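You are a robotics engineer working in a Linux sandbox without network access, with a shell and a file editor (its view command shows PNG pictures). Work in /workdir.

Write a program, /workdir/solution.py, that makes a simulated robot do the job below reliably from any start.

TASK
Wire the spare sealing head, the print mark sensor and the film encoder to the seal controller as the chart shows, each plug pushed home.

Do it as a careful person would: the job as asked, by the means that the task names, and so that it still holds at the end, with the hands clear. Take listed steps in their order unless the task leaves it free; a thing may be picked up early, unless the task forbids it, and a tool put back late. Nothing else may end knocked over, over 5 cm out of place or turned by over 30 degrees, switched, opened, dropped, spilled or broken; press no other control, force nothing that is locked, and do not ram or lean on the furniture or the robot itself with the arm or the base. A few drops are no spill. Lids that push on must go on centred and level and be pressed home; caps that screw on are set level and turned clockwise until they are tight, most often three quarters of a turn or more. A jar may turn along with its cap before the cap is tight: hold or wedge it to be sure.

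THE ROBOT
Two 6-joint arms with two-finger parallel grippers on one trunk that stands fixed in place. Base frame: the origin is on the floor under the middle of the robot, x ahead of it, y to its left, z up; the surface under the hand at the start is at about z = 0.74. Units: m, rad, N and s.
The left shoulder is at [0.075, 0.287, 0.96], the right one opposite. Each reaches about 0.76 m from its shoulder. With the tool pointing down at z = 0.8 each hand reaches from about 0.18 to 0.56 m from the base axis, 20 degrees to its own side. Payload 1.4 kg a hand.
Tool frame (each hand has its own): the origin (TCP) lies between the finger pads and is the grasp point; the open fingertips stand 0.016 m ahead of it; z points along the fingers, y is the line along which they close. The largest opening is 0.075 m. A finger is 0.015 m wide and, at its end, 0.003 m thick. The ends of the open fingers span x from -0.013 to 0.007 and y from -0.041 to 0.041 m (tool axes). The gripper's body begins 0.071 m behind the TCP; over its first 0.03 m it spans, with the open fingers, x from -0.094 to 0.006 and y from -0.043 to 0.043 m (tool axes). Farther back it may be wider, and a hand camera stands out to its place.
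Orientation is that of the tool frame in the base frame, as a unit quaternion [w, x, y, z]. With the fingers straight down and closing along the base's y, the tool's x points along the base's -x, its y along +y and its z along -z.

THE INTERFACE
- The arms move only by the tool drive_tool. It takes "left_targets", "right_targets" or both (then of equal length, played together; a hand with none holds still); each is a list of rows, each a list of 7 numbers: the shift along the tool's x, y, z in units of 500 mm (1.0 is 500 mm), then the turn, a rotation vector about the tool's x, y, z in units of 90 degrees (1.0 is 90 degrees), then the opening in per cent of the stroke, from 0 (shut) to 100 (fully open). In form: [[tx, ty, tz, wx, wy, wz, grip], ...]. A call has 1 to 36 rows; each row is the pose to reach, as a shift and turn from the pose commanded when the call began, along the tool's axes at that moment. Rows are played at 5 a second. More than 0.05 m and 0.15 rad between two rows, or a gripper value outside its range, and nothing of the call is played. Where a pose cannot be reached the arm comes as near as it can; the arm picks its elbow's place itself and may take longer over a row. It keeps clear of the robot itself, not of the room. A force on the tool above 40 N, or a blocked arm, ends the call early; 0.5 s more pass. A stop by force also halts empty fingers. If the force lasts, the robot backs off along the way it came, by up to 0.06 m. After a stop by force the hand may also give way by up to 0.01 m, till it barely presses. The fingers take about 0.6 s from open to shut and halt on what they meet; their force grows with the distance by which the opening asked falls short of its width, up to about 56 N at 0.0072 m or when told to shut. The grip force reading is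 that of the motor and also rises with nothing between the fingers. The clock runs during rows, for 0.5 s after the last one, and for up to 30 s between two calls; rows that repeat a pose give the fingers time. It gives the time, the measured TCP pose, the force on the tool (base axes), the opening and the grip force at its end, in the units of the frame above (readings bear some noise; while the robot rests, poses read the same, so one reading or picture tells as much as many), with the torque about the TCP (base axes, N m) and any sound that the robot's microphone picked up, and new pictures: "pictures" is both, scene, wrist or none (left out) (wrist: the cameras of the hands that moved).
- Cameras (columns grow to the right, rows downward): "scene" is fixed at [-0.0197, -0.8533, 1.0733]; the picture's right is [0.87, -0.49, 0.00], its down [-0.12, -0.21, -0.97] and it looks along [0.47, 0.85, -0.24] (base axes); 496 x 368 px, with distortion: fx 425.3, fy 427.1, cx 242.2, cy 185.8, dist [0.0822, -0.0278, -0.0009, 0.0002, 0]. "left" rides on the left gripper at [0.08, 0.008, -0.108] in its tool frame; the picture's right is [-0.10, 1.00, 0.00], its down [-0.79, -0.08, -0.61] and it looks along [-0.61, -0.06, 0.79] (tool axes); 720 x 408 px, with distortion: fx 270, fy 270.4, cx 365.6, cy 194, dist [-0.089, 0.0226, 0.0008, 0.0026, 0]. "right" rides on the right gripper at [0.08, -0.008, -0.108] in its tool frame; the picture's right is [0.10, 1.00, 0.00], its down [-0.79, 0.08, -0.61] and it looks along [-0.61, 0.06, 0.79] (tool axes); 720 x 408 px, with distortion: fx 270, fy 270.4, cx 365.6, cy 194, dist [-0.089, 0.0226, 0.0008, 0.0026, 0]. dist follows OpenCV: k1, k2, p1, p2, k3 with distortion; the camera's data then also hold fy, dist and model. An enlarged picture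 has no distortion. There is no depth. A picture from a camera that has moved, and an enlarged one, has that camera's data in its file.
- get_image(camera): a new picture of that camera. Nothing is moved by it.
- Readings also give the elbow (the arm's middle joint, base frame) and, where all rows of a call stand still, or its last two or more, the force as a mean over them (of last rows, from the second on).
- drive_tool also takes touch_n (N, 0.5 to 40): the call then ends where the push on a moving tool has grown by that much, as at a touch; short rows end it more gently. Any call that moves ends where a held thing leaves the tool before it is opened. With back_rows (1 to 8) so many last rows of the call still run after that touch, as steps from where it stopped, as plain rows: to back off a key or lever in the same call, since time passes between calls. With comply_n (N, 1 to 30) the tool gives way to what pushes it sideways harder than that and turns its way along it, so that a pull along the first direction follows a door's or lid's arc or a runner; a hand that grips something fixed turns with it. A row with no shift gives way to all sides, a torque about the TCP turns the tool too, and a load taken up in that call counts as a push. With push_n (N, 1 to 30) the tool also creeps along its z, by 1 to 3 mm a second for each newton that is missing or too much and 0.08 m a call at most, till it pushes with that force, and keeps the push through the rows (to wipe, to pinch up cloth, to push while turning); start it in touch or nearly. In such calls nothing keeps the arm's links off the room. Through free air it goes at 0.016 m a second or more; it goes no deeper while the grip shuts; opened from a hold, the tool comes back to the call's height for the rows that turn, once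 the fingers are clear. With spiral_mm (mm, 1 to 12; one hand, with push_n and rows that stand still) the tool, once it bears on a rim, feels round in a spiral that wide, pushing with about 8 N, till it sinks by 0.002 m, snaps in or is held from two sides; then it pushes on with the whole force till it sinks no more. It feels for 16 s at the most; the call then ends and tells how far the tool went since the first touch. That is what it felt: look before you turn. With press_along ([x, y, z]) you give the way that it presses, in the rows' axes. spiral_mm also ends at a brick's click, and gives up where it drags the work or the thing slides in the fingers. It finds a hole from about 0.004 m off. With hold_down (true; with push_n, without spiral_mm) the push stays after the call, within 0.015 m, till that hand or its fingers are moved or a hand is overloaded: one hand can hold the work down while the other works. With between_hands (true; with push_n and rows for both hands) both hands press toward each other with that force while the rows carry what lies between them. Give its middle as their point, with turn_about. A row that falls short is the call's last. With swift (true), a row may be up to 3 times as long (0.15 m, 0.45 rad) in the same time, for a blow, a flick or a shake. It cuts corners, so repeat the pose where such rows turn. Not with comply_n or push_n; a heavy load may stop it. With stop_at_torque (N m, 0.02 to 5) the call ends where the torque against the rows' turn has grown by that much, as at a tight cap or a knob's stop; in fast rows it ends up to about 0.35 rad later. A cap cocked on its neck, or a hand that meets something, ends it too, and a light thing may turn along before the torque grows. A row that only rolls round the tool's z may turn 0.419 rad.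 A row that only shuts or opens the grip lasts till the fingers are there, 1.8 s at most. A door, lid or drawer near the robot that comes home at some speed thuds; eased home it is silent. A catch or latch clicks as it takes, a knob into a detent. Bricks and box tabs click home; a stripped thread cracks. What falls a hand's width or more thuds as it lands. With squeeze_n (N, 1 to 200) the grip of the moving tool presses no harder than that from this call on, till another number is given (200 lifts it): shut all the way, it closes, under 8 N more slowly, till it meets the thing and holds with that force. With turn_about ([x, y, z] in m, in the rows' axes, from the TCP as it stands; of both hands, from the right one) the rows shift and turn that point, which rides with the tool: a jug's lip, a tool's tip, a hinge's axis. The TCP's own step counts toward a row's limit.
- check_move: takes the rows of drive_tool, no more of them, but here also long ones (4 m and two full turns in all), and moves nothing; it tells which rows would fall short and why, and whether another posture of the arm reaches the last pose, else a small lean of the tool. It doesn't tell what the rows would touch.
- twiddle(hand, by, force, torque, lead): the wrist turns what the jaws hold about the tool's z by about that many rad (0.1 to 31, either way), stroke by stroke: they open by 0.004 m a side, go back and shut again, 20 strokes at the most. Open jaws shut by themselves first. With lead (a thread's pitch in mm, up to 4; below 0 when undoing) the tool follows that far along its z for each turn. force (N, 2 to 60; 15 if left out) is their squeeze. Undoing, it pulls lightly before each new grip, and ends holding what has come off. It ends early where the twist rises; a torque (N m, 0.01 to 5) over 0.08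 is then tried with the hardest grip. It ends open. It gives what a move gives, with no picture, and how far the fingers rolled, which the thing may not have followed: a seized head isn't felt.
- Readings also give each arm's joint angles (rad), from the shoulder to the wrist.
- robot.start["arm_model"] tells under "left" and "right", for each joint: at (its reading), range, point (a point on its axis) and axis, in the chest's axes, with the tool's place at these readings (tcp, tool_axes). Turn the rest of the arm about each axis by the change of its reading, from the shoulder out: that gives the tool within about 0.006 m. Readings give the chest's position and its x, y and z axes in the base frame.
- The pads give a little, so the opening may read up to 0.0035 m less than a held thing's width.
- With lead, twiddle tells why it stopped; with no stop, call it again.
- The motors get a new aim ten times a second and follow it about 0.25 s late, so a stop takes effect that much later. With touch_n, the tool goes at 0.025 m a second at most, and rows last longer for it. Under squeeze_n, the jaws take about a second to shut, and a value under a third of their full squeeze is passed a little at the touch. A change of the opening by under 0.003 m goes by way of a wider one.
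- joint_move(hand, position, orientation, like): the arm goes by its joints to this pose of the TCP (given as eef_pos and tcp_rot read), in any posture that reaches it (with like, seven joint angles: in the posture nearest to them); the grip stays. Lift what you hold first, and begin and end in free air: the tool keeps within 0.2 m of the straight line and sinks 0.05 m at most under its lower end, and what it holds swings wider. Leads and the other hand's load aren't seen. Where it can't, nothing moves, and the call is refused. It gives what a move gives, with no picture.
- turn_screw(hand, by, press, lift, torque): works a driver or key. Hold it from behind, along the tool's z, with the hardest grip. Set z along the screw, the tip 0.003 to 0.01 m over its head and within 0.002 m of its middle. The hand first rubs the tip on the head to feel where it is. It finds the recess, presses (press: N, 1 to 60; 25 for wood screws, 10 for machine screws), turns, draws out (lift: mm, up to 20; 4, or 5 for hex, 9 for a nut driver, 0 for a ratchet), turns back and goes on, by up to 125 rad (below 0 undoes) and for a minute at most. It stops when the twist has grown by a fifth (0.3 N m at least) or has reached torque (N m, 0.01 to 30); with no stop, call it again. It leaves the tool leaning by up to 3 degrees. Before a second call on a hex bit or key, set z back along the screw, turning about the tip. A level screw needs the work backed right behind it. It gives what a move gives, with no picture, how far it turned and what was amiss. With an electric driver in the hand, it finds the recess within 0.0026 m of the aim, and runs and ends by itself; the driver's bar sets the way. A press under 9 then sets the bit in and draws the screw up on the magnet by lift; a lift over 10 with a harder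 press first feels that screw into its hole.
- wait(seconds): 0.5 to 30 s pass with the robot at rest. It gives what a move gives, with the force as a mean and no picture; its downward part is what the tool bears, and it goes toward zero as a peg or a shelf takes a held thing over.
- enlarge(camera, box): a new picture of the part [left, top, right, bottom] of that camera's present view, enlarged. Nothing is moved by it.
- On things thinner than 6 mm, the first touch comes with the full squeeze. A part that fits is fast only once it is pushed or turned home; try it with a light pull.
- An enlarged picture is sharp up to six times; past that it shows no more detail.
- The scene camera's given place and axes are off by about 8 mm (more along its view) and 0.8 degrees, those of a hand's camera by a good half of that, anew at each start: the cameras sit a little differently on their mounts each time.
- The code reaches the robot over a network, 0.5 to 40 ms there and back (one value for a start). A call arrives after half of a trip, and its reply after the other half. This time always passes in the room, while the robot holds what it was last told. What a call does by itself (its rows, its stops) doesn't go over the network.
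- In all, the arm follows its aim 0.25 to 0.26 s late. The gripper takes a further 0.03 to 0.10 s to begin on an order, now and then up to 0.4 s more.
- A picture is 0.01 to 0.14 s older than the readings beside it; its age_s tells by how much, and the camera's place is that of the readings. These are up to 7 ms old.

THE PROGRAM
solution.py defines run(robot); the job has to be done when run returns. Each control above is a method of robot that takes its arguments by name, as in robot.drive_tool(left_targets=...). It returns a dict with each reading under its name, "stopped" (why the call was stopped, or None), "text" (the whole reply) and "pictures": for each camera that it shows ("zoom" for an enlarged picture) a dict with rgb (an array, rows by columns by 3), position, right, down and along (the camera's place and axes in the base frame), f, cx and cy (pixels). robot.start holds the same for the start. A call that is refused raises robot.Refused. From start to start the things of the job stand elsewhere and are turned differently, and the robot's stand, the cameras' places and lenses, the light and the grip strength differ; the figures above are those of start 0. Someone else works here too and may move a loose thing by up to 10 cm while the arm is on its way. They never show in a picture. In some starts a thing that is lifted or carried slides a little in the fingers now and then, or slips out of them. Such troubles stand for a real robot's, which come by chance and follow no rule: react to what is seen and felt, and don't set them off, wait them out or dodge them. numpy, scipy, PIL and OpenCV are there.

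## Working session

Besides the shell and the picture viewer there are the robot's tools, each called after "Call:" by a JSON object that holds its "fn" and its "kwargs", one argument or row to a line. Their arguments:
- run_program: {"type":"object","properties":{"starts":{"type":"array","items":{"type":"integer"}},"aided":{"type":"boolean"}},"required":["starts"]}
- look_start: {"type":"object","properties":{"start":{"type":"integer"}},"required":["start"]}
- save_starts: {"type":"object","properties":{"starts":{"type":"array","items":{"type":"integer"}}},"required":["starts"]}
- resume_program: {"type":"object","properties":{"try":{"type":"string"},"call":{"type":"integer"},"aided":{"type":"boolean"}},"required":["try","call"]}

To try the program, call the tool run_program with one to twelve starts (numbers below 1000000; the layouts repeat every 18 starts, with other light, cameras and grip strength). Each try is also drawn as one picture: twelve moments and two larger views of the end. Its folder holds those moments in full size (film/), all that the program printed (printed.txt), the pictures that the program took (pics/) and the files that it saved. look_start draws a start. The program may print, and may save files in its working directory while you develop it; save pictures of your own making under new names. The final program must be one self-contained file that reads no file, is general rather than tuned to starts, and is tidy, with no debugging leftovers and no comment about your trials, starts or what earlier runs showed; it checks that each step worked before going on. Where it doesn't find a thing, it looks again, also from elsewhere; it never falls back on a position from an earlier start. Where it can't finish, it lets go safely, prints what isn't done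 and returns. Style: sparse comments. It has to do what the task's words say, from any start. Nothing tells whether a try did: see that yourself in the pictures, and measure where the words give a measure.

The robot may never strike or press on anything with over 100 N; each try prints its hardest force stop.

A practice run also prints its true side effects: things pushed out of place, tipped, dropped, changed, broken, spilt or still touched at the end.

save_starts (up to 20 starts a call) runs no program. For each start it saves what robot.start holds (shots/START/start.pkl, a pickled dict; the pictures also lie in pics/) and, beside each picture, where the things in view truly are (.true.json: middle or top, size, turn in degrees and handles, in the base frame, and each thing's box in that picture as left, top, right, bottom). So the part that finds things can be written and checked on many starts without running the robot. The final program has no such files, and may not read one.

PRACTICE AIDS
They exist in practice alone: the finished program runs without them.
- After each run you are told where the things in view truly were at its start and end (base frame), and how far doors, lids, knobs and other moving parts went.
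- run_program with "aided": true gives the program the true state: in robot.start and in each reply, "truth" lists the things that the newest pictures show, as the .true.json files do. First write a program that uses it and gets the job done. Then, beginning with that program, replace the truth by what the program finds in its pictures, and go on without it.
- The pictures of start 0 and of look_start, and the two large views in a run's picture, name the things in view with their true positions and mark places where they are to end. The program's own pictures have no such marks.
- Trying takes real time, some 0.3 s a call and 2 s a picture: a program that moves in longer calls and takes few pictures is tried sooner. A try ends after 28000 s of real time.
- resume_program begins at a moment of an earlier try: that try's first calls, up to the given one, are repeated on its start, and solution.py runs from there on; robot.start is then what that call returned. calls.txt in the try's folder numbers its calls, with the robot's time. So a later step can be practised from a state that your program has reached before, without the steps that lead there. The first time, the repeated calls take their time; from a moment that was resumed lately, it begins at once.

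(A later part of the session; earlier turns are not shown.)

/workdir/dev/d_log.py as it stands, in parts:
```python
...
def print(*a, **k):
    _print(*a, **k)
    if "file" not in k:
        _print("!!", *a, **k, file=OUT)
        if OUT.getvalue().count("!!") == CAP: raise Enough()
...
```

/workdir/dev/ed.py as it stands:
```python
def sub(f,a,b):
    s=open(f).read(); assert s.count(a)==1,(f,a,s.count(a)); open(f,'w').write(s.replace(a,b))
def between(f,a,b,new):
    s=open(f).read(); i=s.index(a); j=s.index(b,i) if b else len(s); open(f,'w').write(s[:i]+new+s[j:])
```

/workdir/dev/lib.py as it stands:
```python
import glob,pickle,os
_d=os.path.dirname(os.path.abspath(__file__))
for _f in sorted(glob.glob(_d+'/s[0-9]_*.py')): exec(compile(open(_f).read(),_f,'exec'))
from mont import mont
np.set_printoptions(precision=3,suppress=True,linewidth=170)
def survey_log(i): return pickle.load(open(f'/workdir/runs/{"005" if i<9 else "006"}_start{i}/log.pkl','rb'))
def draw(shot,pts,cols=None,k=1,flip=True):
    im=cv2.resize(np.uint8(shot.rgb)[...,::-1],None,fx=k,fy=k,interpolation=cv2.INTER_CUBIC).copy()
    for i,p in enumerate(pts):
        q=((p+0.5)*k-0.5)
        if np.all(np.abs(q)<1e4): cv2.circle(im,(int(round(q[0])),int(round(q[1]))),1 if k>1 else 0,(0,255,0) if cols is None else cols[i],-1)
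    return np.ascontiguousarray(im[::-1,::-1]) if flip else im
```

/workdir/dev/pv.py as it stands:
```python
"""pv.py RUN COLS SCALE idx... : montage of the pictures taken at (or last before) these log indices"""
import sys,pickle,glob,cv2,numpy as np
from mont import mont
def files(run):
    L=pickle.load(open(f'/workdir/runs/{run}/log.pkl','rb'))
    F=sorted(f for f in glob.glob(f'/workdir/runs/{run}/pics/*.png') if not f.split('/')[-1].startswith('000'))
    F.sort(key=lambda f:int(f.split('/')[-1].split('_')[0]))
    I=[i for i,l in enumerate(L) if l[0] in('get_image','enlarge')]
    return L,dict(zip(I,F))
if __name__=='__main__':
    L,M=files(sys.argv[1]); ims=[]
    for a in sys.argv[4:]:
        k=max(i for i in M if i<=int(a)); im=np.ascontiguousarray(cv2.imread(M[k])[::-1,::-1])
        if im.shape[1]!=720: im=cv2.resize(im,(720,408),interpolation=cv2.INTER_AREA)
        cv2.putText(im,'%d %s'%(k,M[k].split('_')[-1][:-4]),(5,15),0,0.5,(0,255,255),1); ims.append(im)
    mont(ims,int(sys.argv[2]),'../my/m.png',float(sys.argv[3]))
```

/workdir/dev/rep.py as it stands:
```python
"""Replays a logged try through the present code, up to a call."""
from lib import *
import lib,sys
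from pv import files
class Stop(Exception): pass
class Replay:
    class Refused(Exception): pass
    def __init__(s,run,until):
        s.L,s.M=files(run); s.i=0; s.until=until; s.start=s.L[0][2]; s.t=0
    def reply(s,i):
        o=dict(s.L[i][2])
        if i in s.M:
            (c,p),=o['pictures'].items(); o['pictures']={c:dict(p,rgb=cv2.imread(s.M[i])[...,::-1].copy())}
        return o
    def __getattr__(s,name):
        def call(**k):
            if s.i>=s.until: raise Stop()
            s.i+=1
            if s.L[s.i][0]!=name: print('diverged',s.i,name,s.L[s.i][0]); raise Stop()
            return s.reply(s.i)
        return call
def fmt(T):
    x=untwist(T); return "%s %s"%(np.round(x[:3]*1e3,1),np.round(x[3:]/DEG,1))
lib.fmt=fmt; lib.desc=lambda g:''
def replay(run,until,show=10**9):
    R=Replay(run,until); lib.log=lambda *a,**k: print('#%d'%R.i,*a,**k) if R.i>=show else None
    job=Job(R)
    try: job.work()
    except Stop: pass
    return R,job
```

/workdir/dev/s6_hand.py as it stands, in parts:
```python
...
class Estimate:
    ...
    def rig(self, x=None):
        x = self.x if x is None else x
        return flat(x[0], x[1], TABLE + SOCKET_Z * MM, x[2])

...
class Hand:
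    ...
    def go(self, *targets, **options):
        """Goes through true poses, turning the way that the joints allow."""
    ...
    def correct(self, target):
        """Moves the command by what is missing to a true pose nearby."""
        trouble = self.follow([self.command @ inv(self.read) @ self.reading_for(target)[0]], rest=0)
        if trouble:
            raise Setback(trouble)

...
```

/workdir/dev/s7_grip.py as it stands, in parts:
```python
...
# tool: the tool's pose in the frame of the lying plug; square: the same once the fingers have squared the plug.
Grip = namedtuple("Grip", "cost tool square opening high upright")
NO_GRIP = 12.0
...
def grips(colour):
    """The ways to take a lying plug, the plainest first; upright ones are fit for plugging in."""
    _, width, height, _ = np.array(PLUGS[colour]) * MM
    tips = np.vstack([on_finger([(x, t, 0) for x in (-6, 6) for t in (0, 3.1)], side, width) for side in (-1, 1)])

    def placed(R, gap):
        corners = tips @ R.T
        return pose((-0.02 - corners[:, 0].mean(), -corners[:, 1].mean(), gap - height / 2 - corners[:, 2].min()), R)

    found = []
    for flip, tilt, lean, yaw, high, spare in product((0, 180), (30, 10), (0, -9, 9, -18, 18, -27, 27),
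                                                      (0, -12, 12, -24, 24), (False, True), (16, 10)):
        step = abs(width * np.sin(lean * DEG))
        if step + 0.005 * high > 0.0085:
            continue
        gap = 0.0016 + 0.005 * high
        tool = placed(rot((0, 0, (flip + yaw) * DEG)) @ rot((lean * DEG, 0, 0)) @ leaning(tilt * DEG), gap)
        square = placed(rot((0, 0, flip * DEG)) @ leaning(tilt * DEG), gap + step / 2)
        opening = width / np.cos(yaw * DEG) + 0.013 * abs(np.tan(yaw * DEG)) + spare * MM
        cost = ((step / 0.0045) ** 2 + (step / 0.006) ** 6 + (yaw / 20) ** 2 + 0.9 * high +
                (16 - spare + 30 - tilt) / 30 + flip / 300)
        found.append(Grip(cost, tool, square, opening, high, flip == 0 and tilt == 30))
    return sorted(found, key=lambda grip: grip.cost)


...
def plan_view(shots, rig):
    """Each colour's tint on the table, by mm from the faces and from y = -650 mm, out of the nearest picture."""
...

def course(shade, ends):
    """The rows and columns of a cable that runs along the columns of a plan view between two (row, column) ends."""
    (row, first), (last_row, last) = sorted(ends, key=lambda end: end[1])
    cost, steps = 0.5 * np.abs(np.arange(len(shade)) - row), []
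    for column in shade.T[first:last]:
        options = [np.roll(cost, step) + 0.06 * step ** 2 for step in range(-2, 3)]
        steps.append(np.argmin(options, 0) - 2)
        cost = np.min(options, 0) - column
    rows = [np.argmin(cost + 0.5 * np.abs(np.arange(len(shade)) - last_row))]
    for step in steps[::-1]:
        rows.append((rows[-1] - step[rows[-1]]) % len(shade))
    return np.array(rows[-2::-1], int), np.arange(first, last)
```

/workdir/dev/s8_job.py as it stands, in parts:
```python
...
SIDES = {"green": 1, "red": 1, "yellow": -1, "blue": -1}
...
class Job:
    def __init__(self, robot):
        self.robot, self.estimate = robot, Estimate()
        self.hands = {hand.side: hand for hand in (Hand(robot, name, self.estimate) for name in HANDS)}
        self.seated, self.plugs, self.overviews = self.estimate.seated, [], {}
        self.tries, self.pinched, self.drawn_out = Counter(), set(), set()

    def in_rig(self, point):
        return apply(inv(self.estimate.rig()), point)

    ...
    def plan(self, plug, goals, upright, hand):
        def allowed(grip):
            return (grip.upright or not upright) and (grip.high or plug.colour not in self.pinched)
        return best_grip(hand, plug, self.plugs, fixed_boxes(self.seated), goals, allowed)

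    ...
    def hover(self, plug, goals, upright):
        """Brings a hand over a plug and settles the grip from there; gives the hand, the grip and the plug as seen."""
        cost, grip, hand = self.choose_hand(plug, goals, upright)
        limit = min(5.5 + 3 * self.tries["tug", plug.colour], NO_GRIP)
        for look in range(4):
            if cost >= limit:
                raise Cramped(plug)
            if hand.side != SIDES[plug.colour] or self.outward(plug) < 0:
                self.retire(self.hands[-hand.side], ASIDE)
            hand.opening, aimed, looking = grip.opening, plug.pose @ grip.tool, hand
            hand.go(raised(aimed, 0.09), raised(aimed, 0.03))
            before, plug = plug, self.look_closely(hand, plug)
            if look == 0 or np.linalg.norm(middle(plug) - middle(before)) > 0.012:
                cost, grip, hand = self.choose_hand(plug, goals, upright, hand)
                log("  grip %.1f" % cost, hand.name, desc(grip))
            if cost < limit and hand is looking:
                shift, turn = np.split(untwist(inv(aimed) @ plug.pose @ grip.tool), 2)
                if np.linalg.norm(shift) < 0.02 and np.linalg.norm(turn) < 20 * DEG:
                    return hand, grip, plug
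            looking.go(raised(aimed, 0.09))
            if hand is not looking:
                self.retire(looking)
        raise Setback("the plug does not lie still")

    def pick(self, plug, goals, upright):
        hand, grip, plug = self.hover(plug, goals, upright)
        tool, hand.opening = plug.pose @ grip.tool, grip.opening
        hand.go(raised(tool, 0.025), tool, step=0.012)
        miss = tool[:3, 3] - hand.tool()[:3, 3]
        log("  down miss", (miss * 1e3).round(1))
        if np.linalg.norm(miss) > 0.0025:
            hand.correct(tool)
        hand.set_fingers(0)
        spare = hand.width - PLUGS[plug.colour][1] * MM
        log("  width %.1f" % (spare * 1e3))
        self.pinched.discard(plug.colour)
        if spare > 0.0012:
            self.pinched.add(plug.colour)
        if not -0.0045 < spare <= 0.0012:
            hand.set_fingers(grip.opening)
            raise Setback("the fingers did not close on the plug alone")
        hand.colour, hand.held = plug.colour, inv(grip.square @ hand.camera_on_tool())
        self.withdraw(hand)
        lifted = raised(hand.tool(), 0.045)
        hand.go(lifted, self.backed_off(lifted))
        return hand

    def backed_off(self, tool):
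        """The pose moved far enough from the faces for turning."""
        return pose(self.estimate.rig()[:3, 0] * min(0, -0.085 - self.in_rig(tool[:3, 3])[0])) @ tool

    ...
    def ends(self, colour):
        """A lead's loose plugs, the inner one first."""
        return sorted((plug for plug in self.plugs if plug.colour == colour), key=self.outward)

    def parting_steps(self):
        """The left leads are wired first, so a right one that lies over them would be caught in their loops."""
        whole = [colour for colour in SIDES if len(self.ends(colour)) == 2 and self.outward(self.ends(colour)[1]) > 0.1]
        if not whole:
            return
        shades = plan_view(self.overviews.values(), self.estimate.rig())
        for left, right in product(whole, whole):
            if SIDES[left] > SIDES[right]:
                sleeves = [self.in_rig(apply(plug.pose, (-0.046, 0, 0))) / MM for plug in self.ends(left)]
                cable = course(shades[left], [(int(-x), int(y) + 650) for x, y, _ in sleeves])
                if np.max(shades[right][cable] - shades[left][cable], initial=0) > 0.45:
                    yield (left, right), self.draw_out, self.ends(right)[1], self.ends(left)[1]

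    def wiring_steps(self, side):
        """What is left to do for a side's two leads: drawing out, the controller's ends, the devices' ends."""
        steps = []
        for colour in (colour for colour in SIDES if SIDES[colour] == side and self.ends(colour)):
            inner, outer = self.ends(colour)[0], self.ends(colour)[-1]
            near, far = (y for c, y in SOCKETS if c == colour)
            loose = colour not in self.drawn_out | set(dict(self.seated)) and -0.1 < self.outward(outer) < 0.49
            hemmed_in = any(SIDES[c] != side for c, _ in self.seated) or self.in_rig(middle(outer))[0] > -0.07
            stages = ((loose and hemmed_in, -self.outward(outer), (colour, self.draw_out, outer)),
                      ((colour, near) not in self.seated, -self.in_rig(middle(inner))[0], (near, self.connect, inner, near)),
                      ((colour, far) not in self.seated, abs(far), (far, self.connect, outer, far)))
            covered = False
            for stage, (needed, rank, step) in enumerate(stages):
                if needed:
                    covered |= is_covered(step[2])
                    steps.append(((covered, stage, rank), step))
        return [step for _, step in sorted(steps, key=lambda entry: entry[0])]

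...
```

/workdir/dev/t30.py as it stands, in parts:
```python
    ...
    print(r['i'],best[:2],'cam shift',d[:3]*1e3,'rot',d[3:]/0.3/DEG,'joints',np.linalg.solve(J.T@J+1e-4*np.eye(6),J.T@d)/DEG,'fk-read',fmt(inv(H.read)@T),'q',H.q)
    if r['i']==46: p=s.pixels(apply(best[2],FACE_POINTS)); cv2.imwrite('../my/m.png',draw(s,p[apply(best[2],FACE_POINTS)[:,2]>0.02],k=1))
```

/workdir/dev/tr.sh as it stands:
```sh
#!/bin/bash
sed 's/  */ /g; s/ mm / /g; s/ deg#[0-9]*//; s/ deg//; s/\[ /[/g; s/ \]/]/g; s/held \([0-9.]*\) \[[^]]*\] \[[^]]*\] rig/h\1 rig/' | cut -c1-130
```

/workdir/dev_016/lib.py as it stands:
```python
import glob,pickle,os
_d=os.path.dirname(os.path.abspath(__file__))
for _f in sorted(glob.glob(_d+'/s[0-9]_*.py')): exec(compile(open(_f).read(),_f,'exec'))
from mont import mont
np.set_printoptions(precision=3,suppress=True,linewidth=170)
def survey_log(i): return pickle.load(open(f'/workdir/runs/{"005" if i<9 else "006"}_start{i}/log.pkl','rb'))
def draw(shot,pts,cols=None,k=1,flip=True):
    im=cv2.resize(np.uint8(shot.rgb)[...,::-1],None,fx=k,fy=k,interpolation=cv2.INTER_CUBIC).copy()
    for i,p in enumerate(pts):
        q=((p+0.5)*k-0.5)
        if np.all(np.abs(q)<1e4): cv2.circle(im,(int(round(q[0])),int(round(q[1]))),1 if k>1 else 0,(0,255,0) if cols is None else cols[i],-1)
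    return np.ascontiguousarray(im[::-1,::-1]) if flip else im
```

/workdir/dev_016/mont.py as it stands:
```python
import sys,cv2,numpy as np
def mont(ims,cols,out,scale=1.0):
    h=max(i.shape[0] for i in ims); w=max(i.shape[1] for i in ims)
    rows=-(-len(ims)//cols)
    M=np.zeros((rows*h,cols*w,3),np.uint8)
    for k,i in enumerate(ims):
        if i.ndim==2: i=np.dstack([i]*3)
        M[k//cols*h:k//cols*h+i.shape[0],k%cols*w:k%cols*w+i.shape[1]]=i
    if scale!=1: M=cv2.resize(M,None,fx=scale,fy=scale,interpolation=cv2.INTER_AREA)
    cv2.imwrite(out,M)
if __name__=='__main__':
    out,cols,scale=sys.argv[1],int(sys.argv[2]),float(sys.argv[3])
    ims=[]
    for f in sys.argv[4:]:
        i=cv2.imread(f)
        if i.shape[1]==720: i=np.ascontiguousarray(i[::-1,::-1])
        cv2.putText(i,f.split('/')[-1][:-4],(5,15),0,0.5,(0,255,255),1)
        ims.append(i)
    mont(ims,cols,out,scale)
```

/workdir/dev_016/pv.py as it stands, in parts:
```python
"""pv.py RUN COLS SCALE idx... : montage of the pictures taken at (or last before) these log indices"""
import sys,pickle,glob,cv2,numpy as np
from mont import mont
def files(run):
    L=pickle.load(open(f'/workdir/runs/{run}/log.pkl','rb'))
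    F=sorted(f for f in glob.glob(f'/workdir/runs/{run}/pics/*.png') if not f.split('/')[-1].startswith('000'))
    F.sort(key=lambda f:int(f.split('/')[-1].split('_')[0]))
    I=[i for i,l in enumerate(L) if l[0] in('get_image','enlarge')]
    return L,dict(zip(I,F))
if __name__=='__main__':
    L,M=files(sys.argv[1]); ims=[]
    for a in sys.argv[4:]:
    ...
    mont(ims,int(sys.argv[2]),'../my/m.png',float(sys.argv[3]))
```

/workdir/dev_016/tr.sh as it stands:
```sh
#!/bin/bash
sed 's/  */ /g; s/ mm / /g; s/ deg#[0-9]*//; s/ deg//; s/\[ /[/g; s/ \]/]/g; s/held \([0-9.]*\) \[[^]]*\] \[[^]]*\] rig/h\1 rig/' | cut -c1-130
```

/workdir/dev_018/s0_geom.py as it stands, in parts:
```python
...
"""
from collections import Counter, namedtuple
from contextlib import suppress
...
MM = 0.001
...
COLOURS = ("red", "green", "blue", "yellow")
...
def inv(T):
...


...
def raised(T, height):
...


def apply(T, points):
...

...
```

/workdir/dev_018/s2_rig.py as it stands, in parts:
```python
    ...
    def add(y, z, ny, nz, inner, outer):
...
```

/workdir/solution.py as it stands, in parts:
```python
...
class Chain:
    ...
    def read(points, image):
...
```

Call:
{"fn": "run_program", "kwargs": {
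  "starts": [20,26,33,42,58,63,79,84,95,108]
}}

```text
start 20: the program ran to its end; ended at 565 s after 440 calls; force stops 0; side effects: none; picture: runs/021_start20/film.png
truly, at the start (base frame, m): green probe lead middle [0.428, 0.039, 0.743]; green plug middle [0.44, 0.265, 0.747], turned -3.0 degrees; green plug middle [0.417, -0.188, 0.747], turned 177.0 degrees; red heater lead middle [0.376, 0.174, 0.743]; red plug middle [0.412, 0.401, 0.748], turned -9.0 degrees; red plug middle [0.34, -0.053, 0.748], turned 171.0 degrees; blue encoder lead middle [0.295, 0.076, 0.743]; blue plug middle [0.288, 0.302, 0.747], turned 2.0 degrees; blue plug middle [0.303, -0.151, 0.747], turned -178.0 degrees; yellow eye lead middle [0.39, -0.084, 0.743]; yellow plug middle [0.361, 0.139, 0.748], turned 7.0 degrees; yellow plug middle [0.418, -0.307, 0.747], turned -173.0 degrees
truly, at the end (base frame, m): green probe lead middle [0.346, 0.226, 0.758]; green plug middle [0.46, 0.265, 0.778], turned -90.0 degrees; green plug middle [0.46, 0.145, 0.778], turned -90.0 degrees; red heater lead middle [0.355, 0.205, 0.764]; red plug middle [0.462, 0.335, 0.778], turned -90.0 degrees; red plug middle [0.462, 0.075, 0.778], turned -90.0 degrees; blue encoder lead middle [0.36, -0.135, 0.762]; blue plug middle [0.459, 0.005, 0.778], turned -91.0 degrees; blue plug middle [0.459, -0.275, 0.778], turned -90.0 degrees; yellow eye lead middle [0.34, -0.115, 0.756]; yellow plug middle [0.457, -0.065, 0.778], turned -91.0 degrees; yellow plug middle [0.457, -0.172, 0.778], turned -90.0 degrees
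seated 8 steps 11 t 564 real 1369

start 26: the program ran to its end; ended at 572 s after 477 calls; force stops 0; side effects: none; picture: runs/021_start26/film.png
truly, at the start (base frame, m): green probe lead middle [0.437, -0.11, 0.743]; green plug middle [0.438, 0.116, 0.747], turned 0.0 degrees; green plug middle [0.436, -0.337, 0.747], turned 180.0 degrees; red heater lead middle [0.31, -0.046, 0.744]; red plug middle [0.275, 0.181, 0.748], turned 6.0 degrees; red plug middle [0.358, -0.27, 0.748], turned -165.0 degrees; blue encoder lead middle [0.397, -0.254, 0.743]; blue plug middle [0.351, -0.034, 0.751], turned 10.0 degrees; blue plug middle [0.45, -0.474, 0.747], turned -167.0 degrees; yellow eye lead middle [0.337, -0.141, 0.743]; yellow plug middle [0.357, 0.083, 0.747], turned -5.0 degrees; yellow plug middle [0.317, -0.365, 0.747], turned 174.0 degrees
truly, at the end (base frame, m): green probe lead middle [0.341, 0.061, 0.756]; green plug middle [0.46, 0.115, 0.778], turned -90.0 degrees; green plug middle [0.46, -0.005, 0.778], turned -90.0 degrees; red heater lead middle [0.355, 0.055, 0.762]; red plug middle [0.462, 0.185, 0.778], turned -90.0 degrees; red plug middle [0.462, -0.075, 0.778], turned -90.0 degrees; blue encoder lead middle [0.361, -0.286, 0.757]; blue plug middle [0.459, -0.145, 0.778], turned -90.0 degrees; blue plug middle [0.459, -0.425, 0.778], turned -90.0 degrees; yellow eye lead middle [0.34, -0.26, 0.757]; yellow plug middle [0.458, -0.215, 0.778], turned -90.0 degrees; yellow plug middle [0.457, -0.322, 0.778], turned -90.0 degrees
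Setback: the plug does not go in.
seated 8 steps 12 t 571 real 1466

start 33: the program ran to its end; ended at 585 s after 487 calls; force stops 0; side effects: none; picture: runs/021_start33/film.png
truly, at the start (base frame, m): green probe lead middle [0.462, -0.11, 0.743]; green plug middle [0.463, 0.116, 0.747], turned 0.0 degrees; green plug middle [0.461, -0.337, 0.747], turned 180.0 degrees; red heater lead middle [0.374, -0.019, 0.743]; red plug middle [0.404, 0.208, 0.748], turned -5.0 degrees; red plug middle [0.337, -0.246, 0.748], turned 170.0 degrees; blue encoder lead middle [0.314, -0.119, 0.743]; blue plug middle [0.311, 0.107, 0.747], turned 1.0 degrees; blue plug middle [0.316, -0.346, 0.747], turned -179.0 degrees; yellow eye lead middle [0.407, -0.102, 0.743]; yellow plug middle [0.418, 0.12, 0.747], turned 4.0 degrees; yellow plug middle [0.391, -0.325, 0.747], turned 179.0 degrees
truly, at the end (base frame, m): green probe lead middle [0.391, 0.11, 0.756]; green plug middle [0.51, 0.165, 0.778], turned -90.0 degrees; green plug middle [0.51, 0.045, 0.778], turned -90.0 degrees; red heater lead middle [0.406, 0.102, 0.762]; red plug middle [0.513, 0.235, 0.778], turned -90.0 degrees; red plug middle [0.512, -0.026, 0.778], turned -88.0 degrees; blue encoder lead middle [0.409, -0.234, 0.762]; blue plug middle [0.509, -0.095, 0.778], turned -90.0 degrees; blue plug middle [0.509, -0.375, 0.778], turned -91.0 degrees; yellow eye lead middle [0.39, -0.215, 0.756]; yellow plug middle [0.508, -0.165, 0.778], turned -90.0 degrees; yellow plug middle [0.508, -0.272, 0.778], turned -90.0 degrees
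seated 8 steps 11 t 585 real 1455

start 42: the program ran to its end; ended at 587 s after 478 calls; force stops 0; side effects: none; picture: runs/021_start42/film.png
truly, at the start (base frame, m): green probe lead middle [0.396, -0.063, 0.743]; green plug middle [0.364, 0.162, 0.747], turned 9.0 degrees; green plug middle [0.433, -0.287, 0.747], turned -170.0 degrees; red heater lead middle [0.335, 0.012, 0.743]; red plug middle [0.344, 0.241, 0.748], turned -2.0 degrees; red plug middle [0.304, -0.215, 0.748], turned 168.0 degrees; blue encoder lead middle [0.274, -0.168, 0.743]; blue plug middle [0.291, 0.058, 0.747], turned -4.0 degrees; blue plug middle [0.256, -0.394, 0.747], turned 176.0 degrees; yellow eye lead middle [0.349, -0.209, 0.743]; yellow plug middle [0.361, 0.016, 0.747], turned -2.0 degrees; yellow plug middle [0.333, -0.433, 0.747], turned 176.0 degrees
truly, at the end (base frame, m): green probe lead middle [0.408, 0.019, 0.761]; green plug middle [0.46, 0.115, 0.778], turned -90.0 degrees; green plug middle [0.46, -0.005, 0.778], turned -90.0 degrees; red heater lead middle [0.357, 0.053, 0.758]; red plug middle [0.462, 0.185, 0.778], turned -90.0 degrees; red plug middle [0.462, -0.075, 0.778], turned -90.0 degrees; blue encoder lead middle [0.36, -0.286, 0.762]; blue plug middle [0.459, -0.145, 0.778], turned -91.0 degrees; blue plug middle [0.459, -0.425, 0.778], turned -90.0 degrees; yellow eye lead middle [0.339, -0.267, 0.756]; yellow plug middle [0.458, -0.215, 0.778], turned -90.0 degrees; yellow plug middle [0.457, -0.322, 0.778], turned -90.0 degrees
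Setback: the socket is not seen.
seated 8 steps 11 t 586 real 1500

start 58: the program ran to its end; ended at 482 s after 360 calls; force stops 0; side effects: none; picture: runs/021_start58/film.png
truly, at the start (base frame, m): green probe lead middle [0.431, 0.082, 0.743]; green plug middle [0.417, 0.309, 0.747], turned 3.0 degrees; green plug middle [0.431, -0.145, 0.747], turned 171.0 degrees; red heater lead middle [0.312, 0.099, 0.743]; red plug middle [0.287, 0.327, 0.748], turned 6.0 degrees; red plug middle [0.337, -0.13, 0.748], turned -174.0 degrees; blue encoder lead middle [0.278, 0.017, 0.743]; blue plug middle [0.26, 0.243, 0.747], turned 5.0 degrees; blue plug middle [0.295, -0.209, 0.747], turned -175.0 degrees; yellow eye lead middle [0.441, -0.1, 0.744]; yellow plug middle [0.445, 0.124, 0.747], turned 1.0 degrees; yellow plug middle [0.44, -0.325, 0.747], turned 179.0 degrees
truly, at the end (base frame, m): green probe lead middle [0.341, 0.211, 0.756]; green plug middle [0.46, 0.265, 0.778], turned -90.0 degrees; green plug middle [0.46, 0.145, 0.778], turned -90.0 degrees; red heater lead middle [0.356, 0.204, 0.762]; red plug middle [0.463, 0.335, 0.778], turned -90.0 degrees; red plug middle [0.462, 0.075, 0.778], turned -90.0 degrees; blue encoder lead middle [0.36, -0.136, 0.763]; blue plug middle [0.46, 0.005, 0.778], turned -90.0 degrees; blue plug middle [0.459, -0.275, 0.778], turned -90.0 degrees; yellow eye lead middle [0.34, -0.118, 0.756]; yellow plug middle [0.458, -0.065, 0.778], turned -90.0 degrees; yellow plug middle [0.458, -0.172, 0.778], turned -90.0 degrees
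seated 8 steps 10 t 482 real 1175

start 63: the program ran to its end; ended at 592 s after 411 calls; force stops 0; side effects: none; picture: runs/021_start63/film.png
truly, at the start (base frame, m): green probe lead middle [0.416, 0.059, 0.744]; green plug middle [0.414, 0.284, 0.747], turned 1.0 degrees; green plug middle [0.41, -0.165, 0.747], turned 179.0 degrees; red heater lead middle [0.346, 0.098, 0.743]; red plug middle [0.35, 0.328, 0.748], turned -1.0 degrees; red plug middle [0.341, -0.131, 0.748], turned 179.0 degrees; blue encoder lead middle [0.306, -0.214, 0.743]; blue plug middle [0.268, 0.009, 0.747], turned 10.0 degrees; blue plug middle [0.344, -0.438, 0.747], turned -170.0 degrees; yellow eye lead middle [0.424, -0.05, 0.744]; yellow plug middle [0.399, 0.17, 0.748], turned 12.0 degrees; yellow plug middle [0.445, -0.273, 0.747], turned -177.0 degrees
truly, at the end (base frame, m): green probe lead middle [0.34, 0.12, 0.756]; green plug middle [0.46, 0.165, 0.778], turned -90.0 degrees; green plug middle [0.46, 0.045, 0.778], turned -90.0 degrees; red heater lead middle [0.356, 0.105, 0.759]; red plug middle [0.462, 0.235, 0.778], turned -90.0 degrees; red plug middle [0.462, -0.025, 0.778], turned -90.0 degrees; blue encoder lead middle [0.359, -0.235, 0.762]; blue plug middle [0.459, -0.095, 0.778], turned -90.0 degrees; blue plug middle [0.459, -0.375, 0.778], turned -91.0 degrees; yellow eye lead middle [0.34, -0.216, 0.756]; yellow plug middle [0.458, -0.165, 0.778], turned -90.0 degrees; yellow plug middle [0.458, -0.272, 0.778], turned -90.0 degrees
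Setback: the place is out of reach.
Setback: the place is out of reach.
Setback: the place is out of reach.
seated 8 steps 14 t 592 real 1437

start 79: the program ran to its end; ended at 549 s after 388 calls; force stops 0; side effects: none; picture: runs/021_start79/film.png
truly, at the start (base frame, m): green probe lead middle [0.475, -0.065, 0.744]; green plug middle [0.478, 0.16, 0.747], turned 1.0 degrees; green plug middle [0.479, -0.29, 0.747], turned 180.0 degrees; red heater lead middle [0.387, 0.097, 0.743]; red plug middle [0.408, 0.325, 0.748], turned -15.0 degrees; red plug middle [0.378, -0.132, 0.748], turned 176.0 degrees; blue encoder lead middle [0.449, 0.025, 0.743]; blue plug middle [0.417, 0.249, 0.747], turned 3.0 degrees; blue plug middle [0.488, -0.197, 0.748], turned -168.0 degrees; yellow eye lead middle [0.407, -0.079, 0.743]; yellow plug middle [0.398, 0.146, 0.747], turned 2.0 degrees; yellow plug middle [0.416, -0.303, 0.747], turned -178.0 degrees
truly, at the end (base frame, m): green probe lead middle [0.391, 0.164, 0.757]; green plug middle [0.51, 0.215, 0.778], turned -90.0 degrees; green plug middle [0.51, 0.095, 0.778], turned -90.0 degrees; red heater lead middle [0.406, 0.154, 0.759]; red plug middle [0.512, 0.285, 0.778], turned -90.0 degrees; red plug middle [0.512, 0.025, 0.778], turned -90.0 degrees; blue encoder lead middle [0.411, -0.185, 0.758]; blue plug middle [0.509, -0.045, 0.778], turned -90.0 degrees; blue plug middle [0.509, -0.325, 0.778], turned -90.0 degrees; yellow eye lead middle [0.39, -0.162, 0.756]; yellow plug middle [0.508, -0.115, 0.778], turned -90.0 degrees; yellow plug middle [0.508, -0.222, 0.778], turned -90.0 degrees
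seated 8 steps 11 t 548 real 1343

start 84: the program ran to its end; ended at 610 s after 431 calls; force stops 0; side effects: none; picture: runs/021_start84/film.png
truly, at the start (base frame, m): green probe lead middle [0.477, -0.014, 0.743]; green plug middle [0.476, 0.211, 0.747], turned 0.0 degrees; green plug middle [0.471, -0.238, 0.747], turned 176.0 degrees; red heater lead middle [0.405, 0.041, 0.743]; red plug middle [0.415, 0.27, 0.748], turned -3.0 degrees; red plug middle [0.395, -0.188, 0.748], turned 177.0 degrees; blue encoder lead middle [0.34, -0.116, 0.743]; blue plug middle [0.311, 0.109, 0.747], turned 7.0 degrees; blue plug middle [0.37, -0.34, 0.747], turned -173.0 degrees; yellow eye lead middle [0.486, -0.152, 0.743]; yellow plug middle [0.496, 0.071, 0.747], turned -3.0 degrees; yellow plug middle [0.481, -0.375, 0.747], turned 177.0 degrees
truly, at the end (base frame, m): green probe lead middle [0.392, 0.114, 0.756]; green plug middle [0.51, 0.165, 0.778], turned -90.0 degrees; green plug middle [0.51, 0.045, 0.778], turned -90.0 degrees; red heater lead middle [0.406, 0.105, 0.758]; red plug middle [0.512, 0.235, 0.778], turned -90.0 degrees; red plug middle [0.512, -0.025, 0.778], turned -90.0 degrees; blue encoder lead middle [0.409, -0.236, 0.762]; blue plug middle [0.509, -0.095, 0.778], turned -90.0 degrees; blue plug middle [0.509, -0.375, 0.778], turned -90.0 degrees; yellow eye lead middle [0.39, -0.216, 0.756]; yellow plug middle [0.508, -0.165, 0.778], turned -90.0 degrees; yellow plug middle [0.507, -0.272, 0.778], turned -91.0 degrees
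seated 8 steps 13 t 610 real 1409

start 95: the program ran to its end; ended at 498 s after 405 calls; force stops 0; side effects: none; picture: runs/021_start95/film.png
truly, at the start (base frame, m): green probe lead middle [0.451, 0.033, 0.744]; green plug middle [0.408, 0.255, 0.747], turned 9.0 degrees; green plug middle [0.48, -0.189, 0.747], turned -178.0 degrees; red heater lead middle [0.368, 0.103, 0.743]; red plug middle [0.339, 0.331, 0.748], turned 7.0 degrees; red plug middle [0.397, -0.125, 0.748], turned -173.0 degrees; blue encoder lead middle [0.327, -0.097, 0.743]; blue plug middle [0.341, 0.129, 0.747], turned -3.0 degrees; blue plug middle [0.314, -0.323, 0.747], turned 177.0 degrees; yellow eye lead middle [0.442, -0.082, 0.743]; yellow plug middle [0.501, 0.132, 0.747], turned -25.0 degrees; yellow plug middle [0.425, -0.306, 0.747], turned 178.0 degrees
truly, at the end (base frame, m): green probe lead middle [0.397, 0.171, 0.759]; green plug middle [0.51, 0.215, 0.778], turned -90.0 degrees; green plug middle [0.51, 0.095, 0.778], turned -90.0 degrees; red heater lead middle [0.404, 0.153, 0.761]; red plug middle [0.512, 0.285, 0.778], turned -90.0 degrees; red plug middle [0.512, 0.025, 0.778], turned -90.0 degrees; blue encoder lead middle [0.409, -0.186, 0.762]; blue plug middle [0.509, -0.045, 0.778], turned -90.0 degrees; blue plug middle [0.509, -0.325, 0.778], turned -90.0 degrees; yellow eye lead middle [0.39, -0.166, 0.756]; yellow plug middle [0.508, -0.115, 0.778], turned -90.0 degrees; yellow plug middle [0.508, -0.222, 0.778], turned -90.0 degrees
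seated 8 steps 10 t 498 real 1307

start 108: the program ran to its end; ended at 460 s after 351 calls; force stops 0; side effects: none; picture: runs/021_start108/film.png
truly, at the start (base frame, m): green probe lead middle [0.413, 0.049, 0.743]; green plug middle [0.4, 0.276, 0.747], turned 4.0 degrees; green plug middle [0.421, -0.178, 0.747], turned -179.0 degrees; red heater lead middle [0.322, 0.066, 0.744]; red plug middle [0.302, 0.294, 0.748], turned 4.0 degrees; red plug middle [0.376, -0.156, 0.748], turned -157.0 degrees; blue encoder lead middle [0.334, -0.174, 0.743]; blue plug middle [0.352, 0.052, 0.747], turned -9.0 degrees; blue plug middle [0.327, -0.401, 0.747], turned 178.0 degrees; yellow eye lead middle [0.434, -0.159, 0.743]; yellow plug middle [0.442, 0.065, 0.747], turned -2.0 degrees; yellow plug middle [0.424, -0.383, 0.747], turned 176.0 degrees
truly, at the end (base frame, m): green probe lead middle [0.352, 0.094, 0.758]; green plug middle [0.46, 0.165, 0.778], turned -90.0 degrees; green plug middle [0.46, 0.045, 0.778], turned -89.0 degrees; red heater lead middle [0.357, 0.106, 0.758]; red plug middle [0.462, 0.235, 0.778], turned -90.0 degrees; red plug middle [0.462, -0.025, 0.778], turned -90.0 degrees; blue encoder lead middle [0.359, -0.237, 0.762]; blue plug middle [0.459, -0.095, 0.777], turned -90.0 degrees; blue plug middle [0.459, -0.375, 0.778], turned -90.0 degrees; yellow eye lead middle [0.34, -0.215, 0.756]; yellow plug middle [0.458, -0.165, 0.778], turned -90.0 degrees; yellow plug middle [0.458, -0.272, 0.778], turned -90.0 degrees
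seated 8 steps 10 t 460 real 1174
```

```bash
cd /workdir/runs; echo == 63; grep -E "STEP|survey|!!|grip|trouble|tug|cable" 021_start63/trace.txt | cut -c1-230 | head -24; echo == 42; grep -B12 -A6 '!!' 021_start42/trace.txt | ../dev/tr.sh; echo == 84; grep -E "STEP" 021_start84/trace.txt | cut -c1-80 | tr '\n' ';'; echo; echo == forced; for s in 20 58 ; do sed -n '/STEP forced/,$p' 021_start$s/trace.txt | grep -v inspect | ../dev/tr.sh | head -16; done
```

```text
== 63
#18 survey b(130,-377,-78) y(74,236,96) b(205,72,96) y(28,-214,-84) r(125,389,84) g(60,347,84) r(132,-67,-90) g(64,-104,-90) 
#18 STEP draw_out ('green', 'yellow') t=32
#21   grip 0.6 right y12 l9 t30  34
#27   grip 0.0 left y0 l0 t30  32
#42 survey b(130,-377,-78) y(58,-86,78) b(206,69,96) g(87,84,-84) y(77,-536,-72) r(132,-67,-90) r(123,385,84) g(80,536,72) 
#42 STEP connect 105 t=83
#45   grip 0.0 left y0 l0 t30  32
#73 survey b(130,-377,-78) y(58,-86,78) b(206,70,96) y(77,-536,-72) r(132,-67,-90) g(90,491,72) r(123,385,84) 
#73 STEP draw_out ('red', 'yellow') t=125
#76   grip 0.0 right y0 l0 t30  31
#83   grip 0.0 left y0 l0 t30  50
#98 survey b(130,-377,-78) y(58,-87,78) b(206,69,96) r(139,86,-78) y(79,-537,-72) r(150,545,78) 
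#104 survey y(58,-89,78) b(129,-377,-78) r(139,88,-78) b(205,70,96) y(77,-537,-72) r(150,545,78) 
#110 survey b(131,-378,-78) y(58,-89,78) y(81,-538,-72) r(139,88,-78) b(205,70,96) r(153,541,78) g(165,489,-96) 
#110 STEP connect 35 t=201
#113   grip 0.0 left y0 l0 t30  50
#138 survey g(191,378,36) b(130,-377,-78) y(58,-88,78) b(206,69,96) y(79,-537,-72) r(157,411,84) 
#138 STEP connect 225 t=233
#141   grip 1.6 left y12 l9 t30  35
#142    trouble ["left hand out of reach, approached as far as the arm can: row 1 (row 1: the arm would meet the robot's body; short by 0.003 m and 0.035 rad)"]
!! Setback: the place is out of reach.
#146 survey g(191,378,36) b(130,-377,-78) b(206,69,96) y(58,-88,78) r(157,411,84) y(79,-537,-72) 
#146 STEP connect 225 t=249
#149   grip 1.6 left y12 l9 t30  35
== 42
#138 survey b(183,168,84) b(217,-284,-96) y(141,-325,-96) g(97,339,132) r(125,390,78) y(112,127,84) 
#138 STEP connect 225 t=170
#142 close 0.81 1 [4.1 -1. 1.1] [-0.8 -1. 4.6]
#142 grip 3.0 right y-24 l-18 t30 39
#143 down miss [-0.3 -0.7 -6.1]
#145 width -1.0
#148 held 0.71 [2.7 1. -5.5] [7.6 1.7 0.4] hold [-31.2 1.7 18.5] [-7.6 -1.7 -0.4] room 11.3
#151 h0.69 rig tip [-17.5 2.1 3.9] [0.4 0.3 0.5]
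#151 hold [-31. 1.8 18.4] [-7.8 -1.9 -0.7] room 11.1
#158 h0.74 rig tip [-5.2 -1.9 -5.5] [-0.2 0.6 0.2]
#165 h0.70 rig tip [-2.5 -0.7 1.4] [-0.1 0.2 -0.2]
#172 h0.73 rig tip [-4.5 -0.4 -1.5] [-0.3 0.4 0.1]
#179 held 0.75 [-0.2 -0.1 0.] [-0.1 0.1 -0.1]!! Setback: the socket is not seen.
#187 survey b(183,168,84) b(217,-284,-96) y(141,-326,-90) g(58,315,36) r(125,390,78) y(112,125,84) 
#187 STEP connect 225 t=229
#190 close 0.79 1 [-4.7 0.1 2.2] [-18.7 0.7 -1.7]
#190 grip 0.0 left y0 l0 t30 32
#191 down miss [-0.5 1.1 -1.8]
#192 width -1.3
== 84
#18 STEP draw_out ('green', 'yellow') t=29;#43 STEP draw_out ('green', 'yellow') t=80;#69 STEP connect 105 t=125;#104 STEP draw_out ('red', 'yellow') t=169;#130 STEP draw_out ('red', 'yellow') t=215;#155 STEP connect 35 t=259;#182 STEP connect 225 t=296;#209 STEP connect 295 t=332;#237 STEP draw_out blue t=369;#250 STEP connect -105 t=395;#280 STEP connect -35 t=434;#311 STEP connect -212 t=474;#338 STEP connect -314.7 t=508;#383 STEP forced blue -314.7;
== forced
#391 STEP forced green 105
#394 close 0.77 0 [1.4 -0.1 -0.4] [-1.7 -0.9 -0.5]
#394 grip 1.3 left y0 l0 t30 32
#395 down miss [-1.3 -0.7 -3.]
#397 width -1.0
#398 press [0] tip 13.8 snap
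#399 press [-5] tip 10.4 snap
#400 press [-10] tip 6.9 snap
#401 press [-15] tip -85.1 snap
#404 held 0.47 [-0.3 -0.7 2.2] [-0.5 -2. -1.4] hold [-27.3 -0.1 10.2] [0.5 2. 1.4] room 4.3
#407 h0.58 rig tip [-18. -1.6 1.5] [0. 0.4 -0.4]
#407 hold [-27.3 -0.1 10.2] [0.5 1.8 1.4] room 4.4
#411 h0.52 rig tip [-3.5 -0.7 0.6] [-0. -0.2 0.]
#413 press [3.5] tip 3.7 
#414 press [6] tip 7.2 
#415 press [9] tip 10.9 
#311 STEP forced red 295
#314 close 0.76 0 [-0. 0.6 0.5] [0. 0.3 -0.1]
#314 grip 1.0 left y0 l0 t30 H50
#315 down miss [0.2 0. -2.7]
#317 width -1.1
#318 press [0] tip 17.3 snap
#319 press [-5] tip 14.3 snap
#320 press [-10] tip -1.3 snap
#321 press [-15] tip -100.4 snap
#324 held 0.77 [2.3 0. 1.7] [0.2 -0. 0.1] hold [-30.3 0.1 13.7] [-0.2 0. -0.1] room 9.1
#327 h0.77 rig tip [-18.5 1.4 -0.9] [-0. 0.8 -0.2]
#327 hold [-30.1 -0.1 13.5] [-0. -0.2 0.2] room 9.0
#331 h0.72 rig tip [-3. -0.4 0.3] [-0.3 -0. -0.1]
#333 press [3.5] tip 4.2 
#334 press [6] tip 5.8 
#335 press [9] tip 13.3 
```

```bash
cd /workdir/dev; cat > t33.py <<'E'
from rep import *
import lib
ims=[]
for run,until in (('021_start63',73),('021_start84',43)):
    R,job=replay(run,until)
    shades=plan_view(job.overviews.values(),job.estimate.rig())
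    im=np.zeros(shades['red'].shape+(3,)); 
    for c,col in zip(COLOURS,((0,0,255),(0,255,0),(255,80,0),(0,255,255))): im=np.maximum(im,shades[c][...,None]*np.array(col))
    im=np.uint8(im).copy()
    whole=[c for c in SIDES if len(job.ends(c))==2]
    for left,right in product(whole,whole):
        if SIDES[left]>SIDES[right]:
            sleeves=[job.in_rig(apply(p.pose,(-0.046,0,0)))/MM for p in job.ends(left)]
            cable=course(shades[left],[(int(-x),int(y)+650) for x,y,_ in sleeves])
            d=shades[right][cable]-shades[left][cable]; k=d.argmax(); print(run,left,right,'%.2f'%d[k],cable[0][k],cable[1][k]-650)
            if d[k]>0.45: cv2.circle(im,(int(cable[1][k]),int(cable[0][k])),14,(255,255,255),1)
    ims.append(im[:,::-1])
cv2.imwrite('../my/m.png',np.vstack(ims))
E
python t33.py; grep -E "STEP|survey|!!|grip|trouble|tug|cable" ../runs/021_start63/trace.txt | sed -E 's/ [by]\([^)]*\)//g' | cut -c1-130 | sed -n 25,42p
```

```text
021_start63 red yellow 0.72 128 270
021_start63 red blue 0.00 128 268
021_start84 green yellow 0.91 103 323
021_start84 green blue 0.00 101 320
021_start84 red yellow -0.49 112 298
021_start84 red blue -0.49 112 298
#150    trouble ["left hand out of reach, approached as far as the arm can: row 1 (row 1: the arm would meet the robot's body; sho
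!! Setback: the place is out of reach.
#154 survey g(191,378,36) r(158,411,84) 
#154 STEP connect 225 t=264
#157   grip 1.6 left y12 l9 t30  35
#158    trouble ["left hand out of reach, approached as far as the arm can: row 1 (row 1: the arm would meet the robot's body; sho
!! Setback: the place is out of reach.
#162 survey g(192,378,36) r(158,411,84) 
#162 STEP connect 295 t=280
#165   grip 0.9 left y0 l0 t30 H50
#189 survey g(193,384,42) 
#189 STEP draw_out blue t=316
#192   grip 0.0 right y0 l0 t30  32
#203 survey g(194,384,42) 
#203 STEP connect -105 t=341
#206   grip 0.0 right y0 l0 t30  31
#231 survey g(194,384,42) 
#231 STEP connect -35 t=379
```

View /workdir/my/m.png

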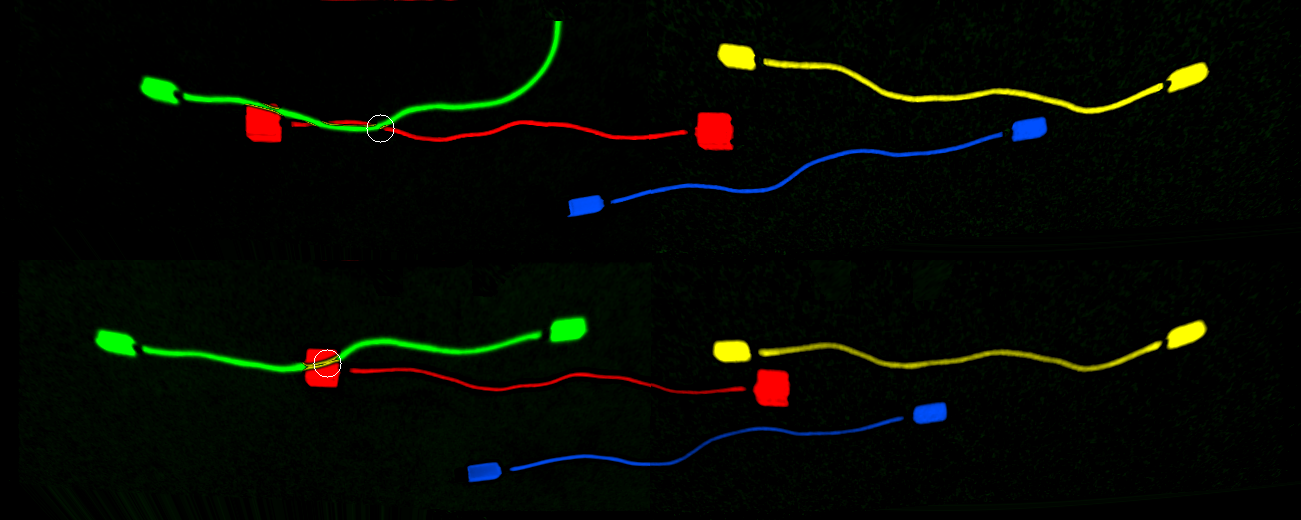

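```bash
cd /workdir/dev; python - <<'E'
from ed import *
between('s7_grip.py','def course(shade, ends):',None,'''def course(shade, ends):
    """For each column of a plan view the row of a cable that runs between two ends in the rig's frame, or -1."""
    (first, row), (last, last_row) = sorted((int(np.clip(y / MM + 650, 0, 1300)), -x / MM) for x, y, _ in ends)
    cost, steps, rows = 0.5 * np.abs(np.arange(len(shade)) - row), {}, np.full(shade.shape[1], -1)
    for column in range(first, last):
        options = [np.roll(cost, step) + 0.06 * step ** 2 for step in range(-2, 3)]
        steps[column] = np.argmin(options, 0) - 2
        cost = np.min(options, 0) - shade[:, column]
    row = np.argmin(cost + 0.5 * np.abs(np.arange(len(shade)) - last_row))
    for column in reversed(steps):
        rows[column], row = row, (row - steps[column][row]) % len(shade)
    return rows


def lies_over(shades, rig, upper, lower):
    """Whether one lead hides a part of another's cable; each is given by its two plugs."""
    top, bottom = (course(shades[ends[0].colour], [apply(inv(rig) @ plug.pose, (-back, 0, 0)) for plug in ends])
                   for ends, back in ((upper, 0), (lower, 0.046)))
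    shared = np.flatnonzero((top >= 0) & (bottom >= 0) & (np.abs(top - bottom) < 15))
    return np.any((shades[upper[0].colour] - shades[lower[0].colour])[bottom[shared], shared] > 0.45)
''')
between('s8_job.py','''            if SIDES[left] > SIDES[right]:''','''    def wiring_steps''','''            if SIDES[left] > SIDES[right] and lies_over(shades, self.estimate.rig(), self.ends(right), self.ends(left)):
                yield (left, right), self.draw_out, self.ends(right)[1], self.ends(left)[1]

''')
sub('s0_geom.py','from collections import Counter, namedtuple','from collections import Counter, defaultdict, namedtuple')
sub('s7_grip.py','"cost tool square opening high upright"','"cost angles tool square opening high upright"')
sub('s7_grip.py','Grip(cost, tool, square,','Grip(cost, (flip + yaw, lean, tilt), tool, square,')
sub('s8_job.py','''        self.tries, self.pinched, self.drawn_out = Counter(), set(), set()
''','''        self.tries, self.pinched, self.drawn_out = Counter(), set(), set()
        self.tried_grips = defaultdict(set)
''')
sub('s8_job.py','''            return (grip.upright or not upright) and (grip.high or plug.colour not in self.pinched)
''','''            return ((grip.upright or not upright) and (grip.high or plug.colour not in self.pinched) and
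                    (hand, grip.angles) not in self.tried_grips[plug.colour])
''')
sub('s8_job.py','''            hand.go(raised(aimed, 0.09), raised(aimed, 0.03))
            before, plug''','''            self.tried_grips[plug.colour].add((hand, grip.angles))
            hand.go(raised(aimed, 0.09), raised(aimed, 0.03))
            self.tried_grips[plug.colour].remove((hand, grip.angles))
            before, plug''')
sub('s8_job.py','''        tool, hand.opening = plug.pose @ grip.tool, grip.opening
''','''        tool, hand.opening = plug.pose @ grip.tool, grip.opening
        self.tried_grips[plug.colour].add((hand, grip.angles))
''')
sub('s8_job.py','''        if np.linalg.norm(miss) > 0.0025:
            hand.correct(tool)
''','''        if np.linalg.norm(miss) > 0.0025:
            with suppress(Setback):
                hand.correct(tool)
''')
sub('s8_job.py','''        hand.go(lifted, self.backed_off(lifted))
''','''        hand.go(lifted, self.backed_off(lifted))
        self.tried_grips[plug.colour].clear()
''')
E
cat > t33.py <<'E'
from rep import *
import lib
for run,until in [('021_start63',73),('021_start84',43)]+[('021_start%d'%s,18) for s in (20,26,33,42,58,63,79,84,95,108)]+[('018_start%d'%s,18) for s in (1,3,16,17)]:
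    R,job=replay(run,until)
    print(run,until,[s[0] for s in job.parting_steps()],flush=True)
E
timeout 560 python t33.py
```

```text
021_start63 73 []
021_start84 43 []
021_start20 18 [('red', 'yellow')]
021_start26 18 []
021_start33 18 []
021_start42 18 []
021_start58 18 [('green', 'yellow')]
021_start63 18 [('green', 'yellow')]
021_start79 18 [('green', 'blue')]
021_start84 18 [('green', 'yellow')]
021_start95 18 []
021_start108 18 []
018_start1 18 []
018_start3 18 []
018_start16 18 []
018_start17 18 []
```

```bash
cd /workdir/dev; cat > final.sh <<'E'
#!/bin/bash
cd /workdir/dev; cat s[0-9]_*.py | grep -v -E '^\s*log\(' > ../solution.py; python -m py_compile ../solution.py && wc -l ../solution.py
python - <<'P'
import ast,builtins,collections
src=open('/workdir/solution.py').read(); T=ast.parse(src)
loads=collections.Counter(n.id for n in ast.walk(T) if isinstance(n,ast.Name) and isinstance(n.ctx,ast.Load))
attrs=collections.Counter(n.attr for n in ast.walk(T) if isinstance(n,ast.Attribute) and isinstance(n.ctx,ast.Load))
defined=set(dir(builtins))
for n in ast.walk(T):
    if isinstance(n,(ast.FunctionDef,ast.ClassDef)):
        defined.add(n.name)
        if not loads[n.name] and not attrs[n.name] and n.name not in('run','__init__'): print('unused def',n.name)
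    if isinstance(n,ast.alias):
        defined.add(n.asname or n.name)
        if not loads[n.asname or n.name]: print('unused import',n.name)
    if isinstance(n,ast.arg): defined.add(n.arg)
    if isinstance(n,ast.ExceptHandler) and n.name: defined.add(n.name)
    if isinstance(n,ast.Name) and isinstance(n.ctx,ast.Store):
        defined.add(n.id)
        if not loads[n.id] and n.id!='_': print('unused name',n.id,n.lineno)
    if isinstance(n,ast.Attribute) and isinstance(n.ctx,ast.Store) and not attrs[n.attr]: print('unused attr',n.attr)
    if isinstance(n,ast.FunctionDef):
        L={m.id for m in ast.walk(n) if isinstance(m,ast.Name) and isinstance(m.ctx,ast.Load)}
        S={m.id for m in ast.walk(n) if isinstance(m,ast.Name) and isinstance(m.ctx,ast.Store)}|{a.arg for a in n.args.args}
        if S-L-{'_','self'}: print('unused in',n.name,S-L-{'_','self'})
print('undefined',[k for k in loads if k not in defined])
print('long lines',[(i+1,len(l)) for i,l in enumerate(src.split('\n')) if len(l)>125])
P
E
chmod +x final.sh; ./final.sh
```

```text
1491 ../solution.py
unused def rays
undefined []
long lines [(542, 130), (855, 128), (888, 135), (950, 129), (1057, 127), (1064, 132), (1093, 129)]
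```

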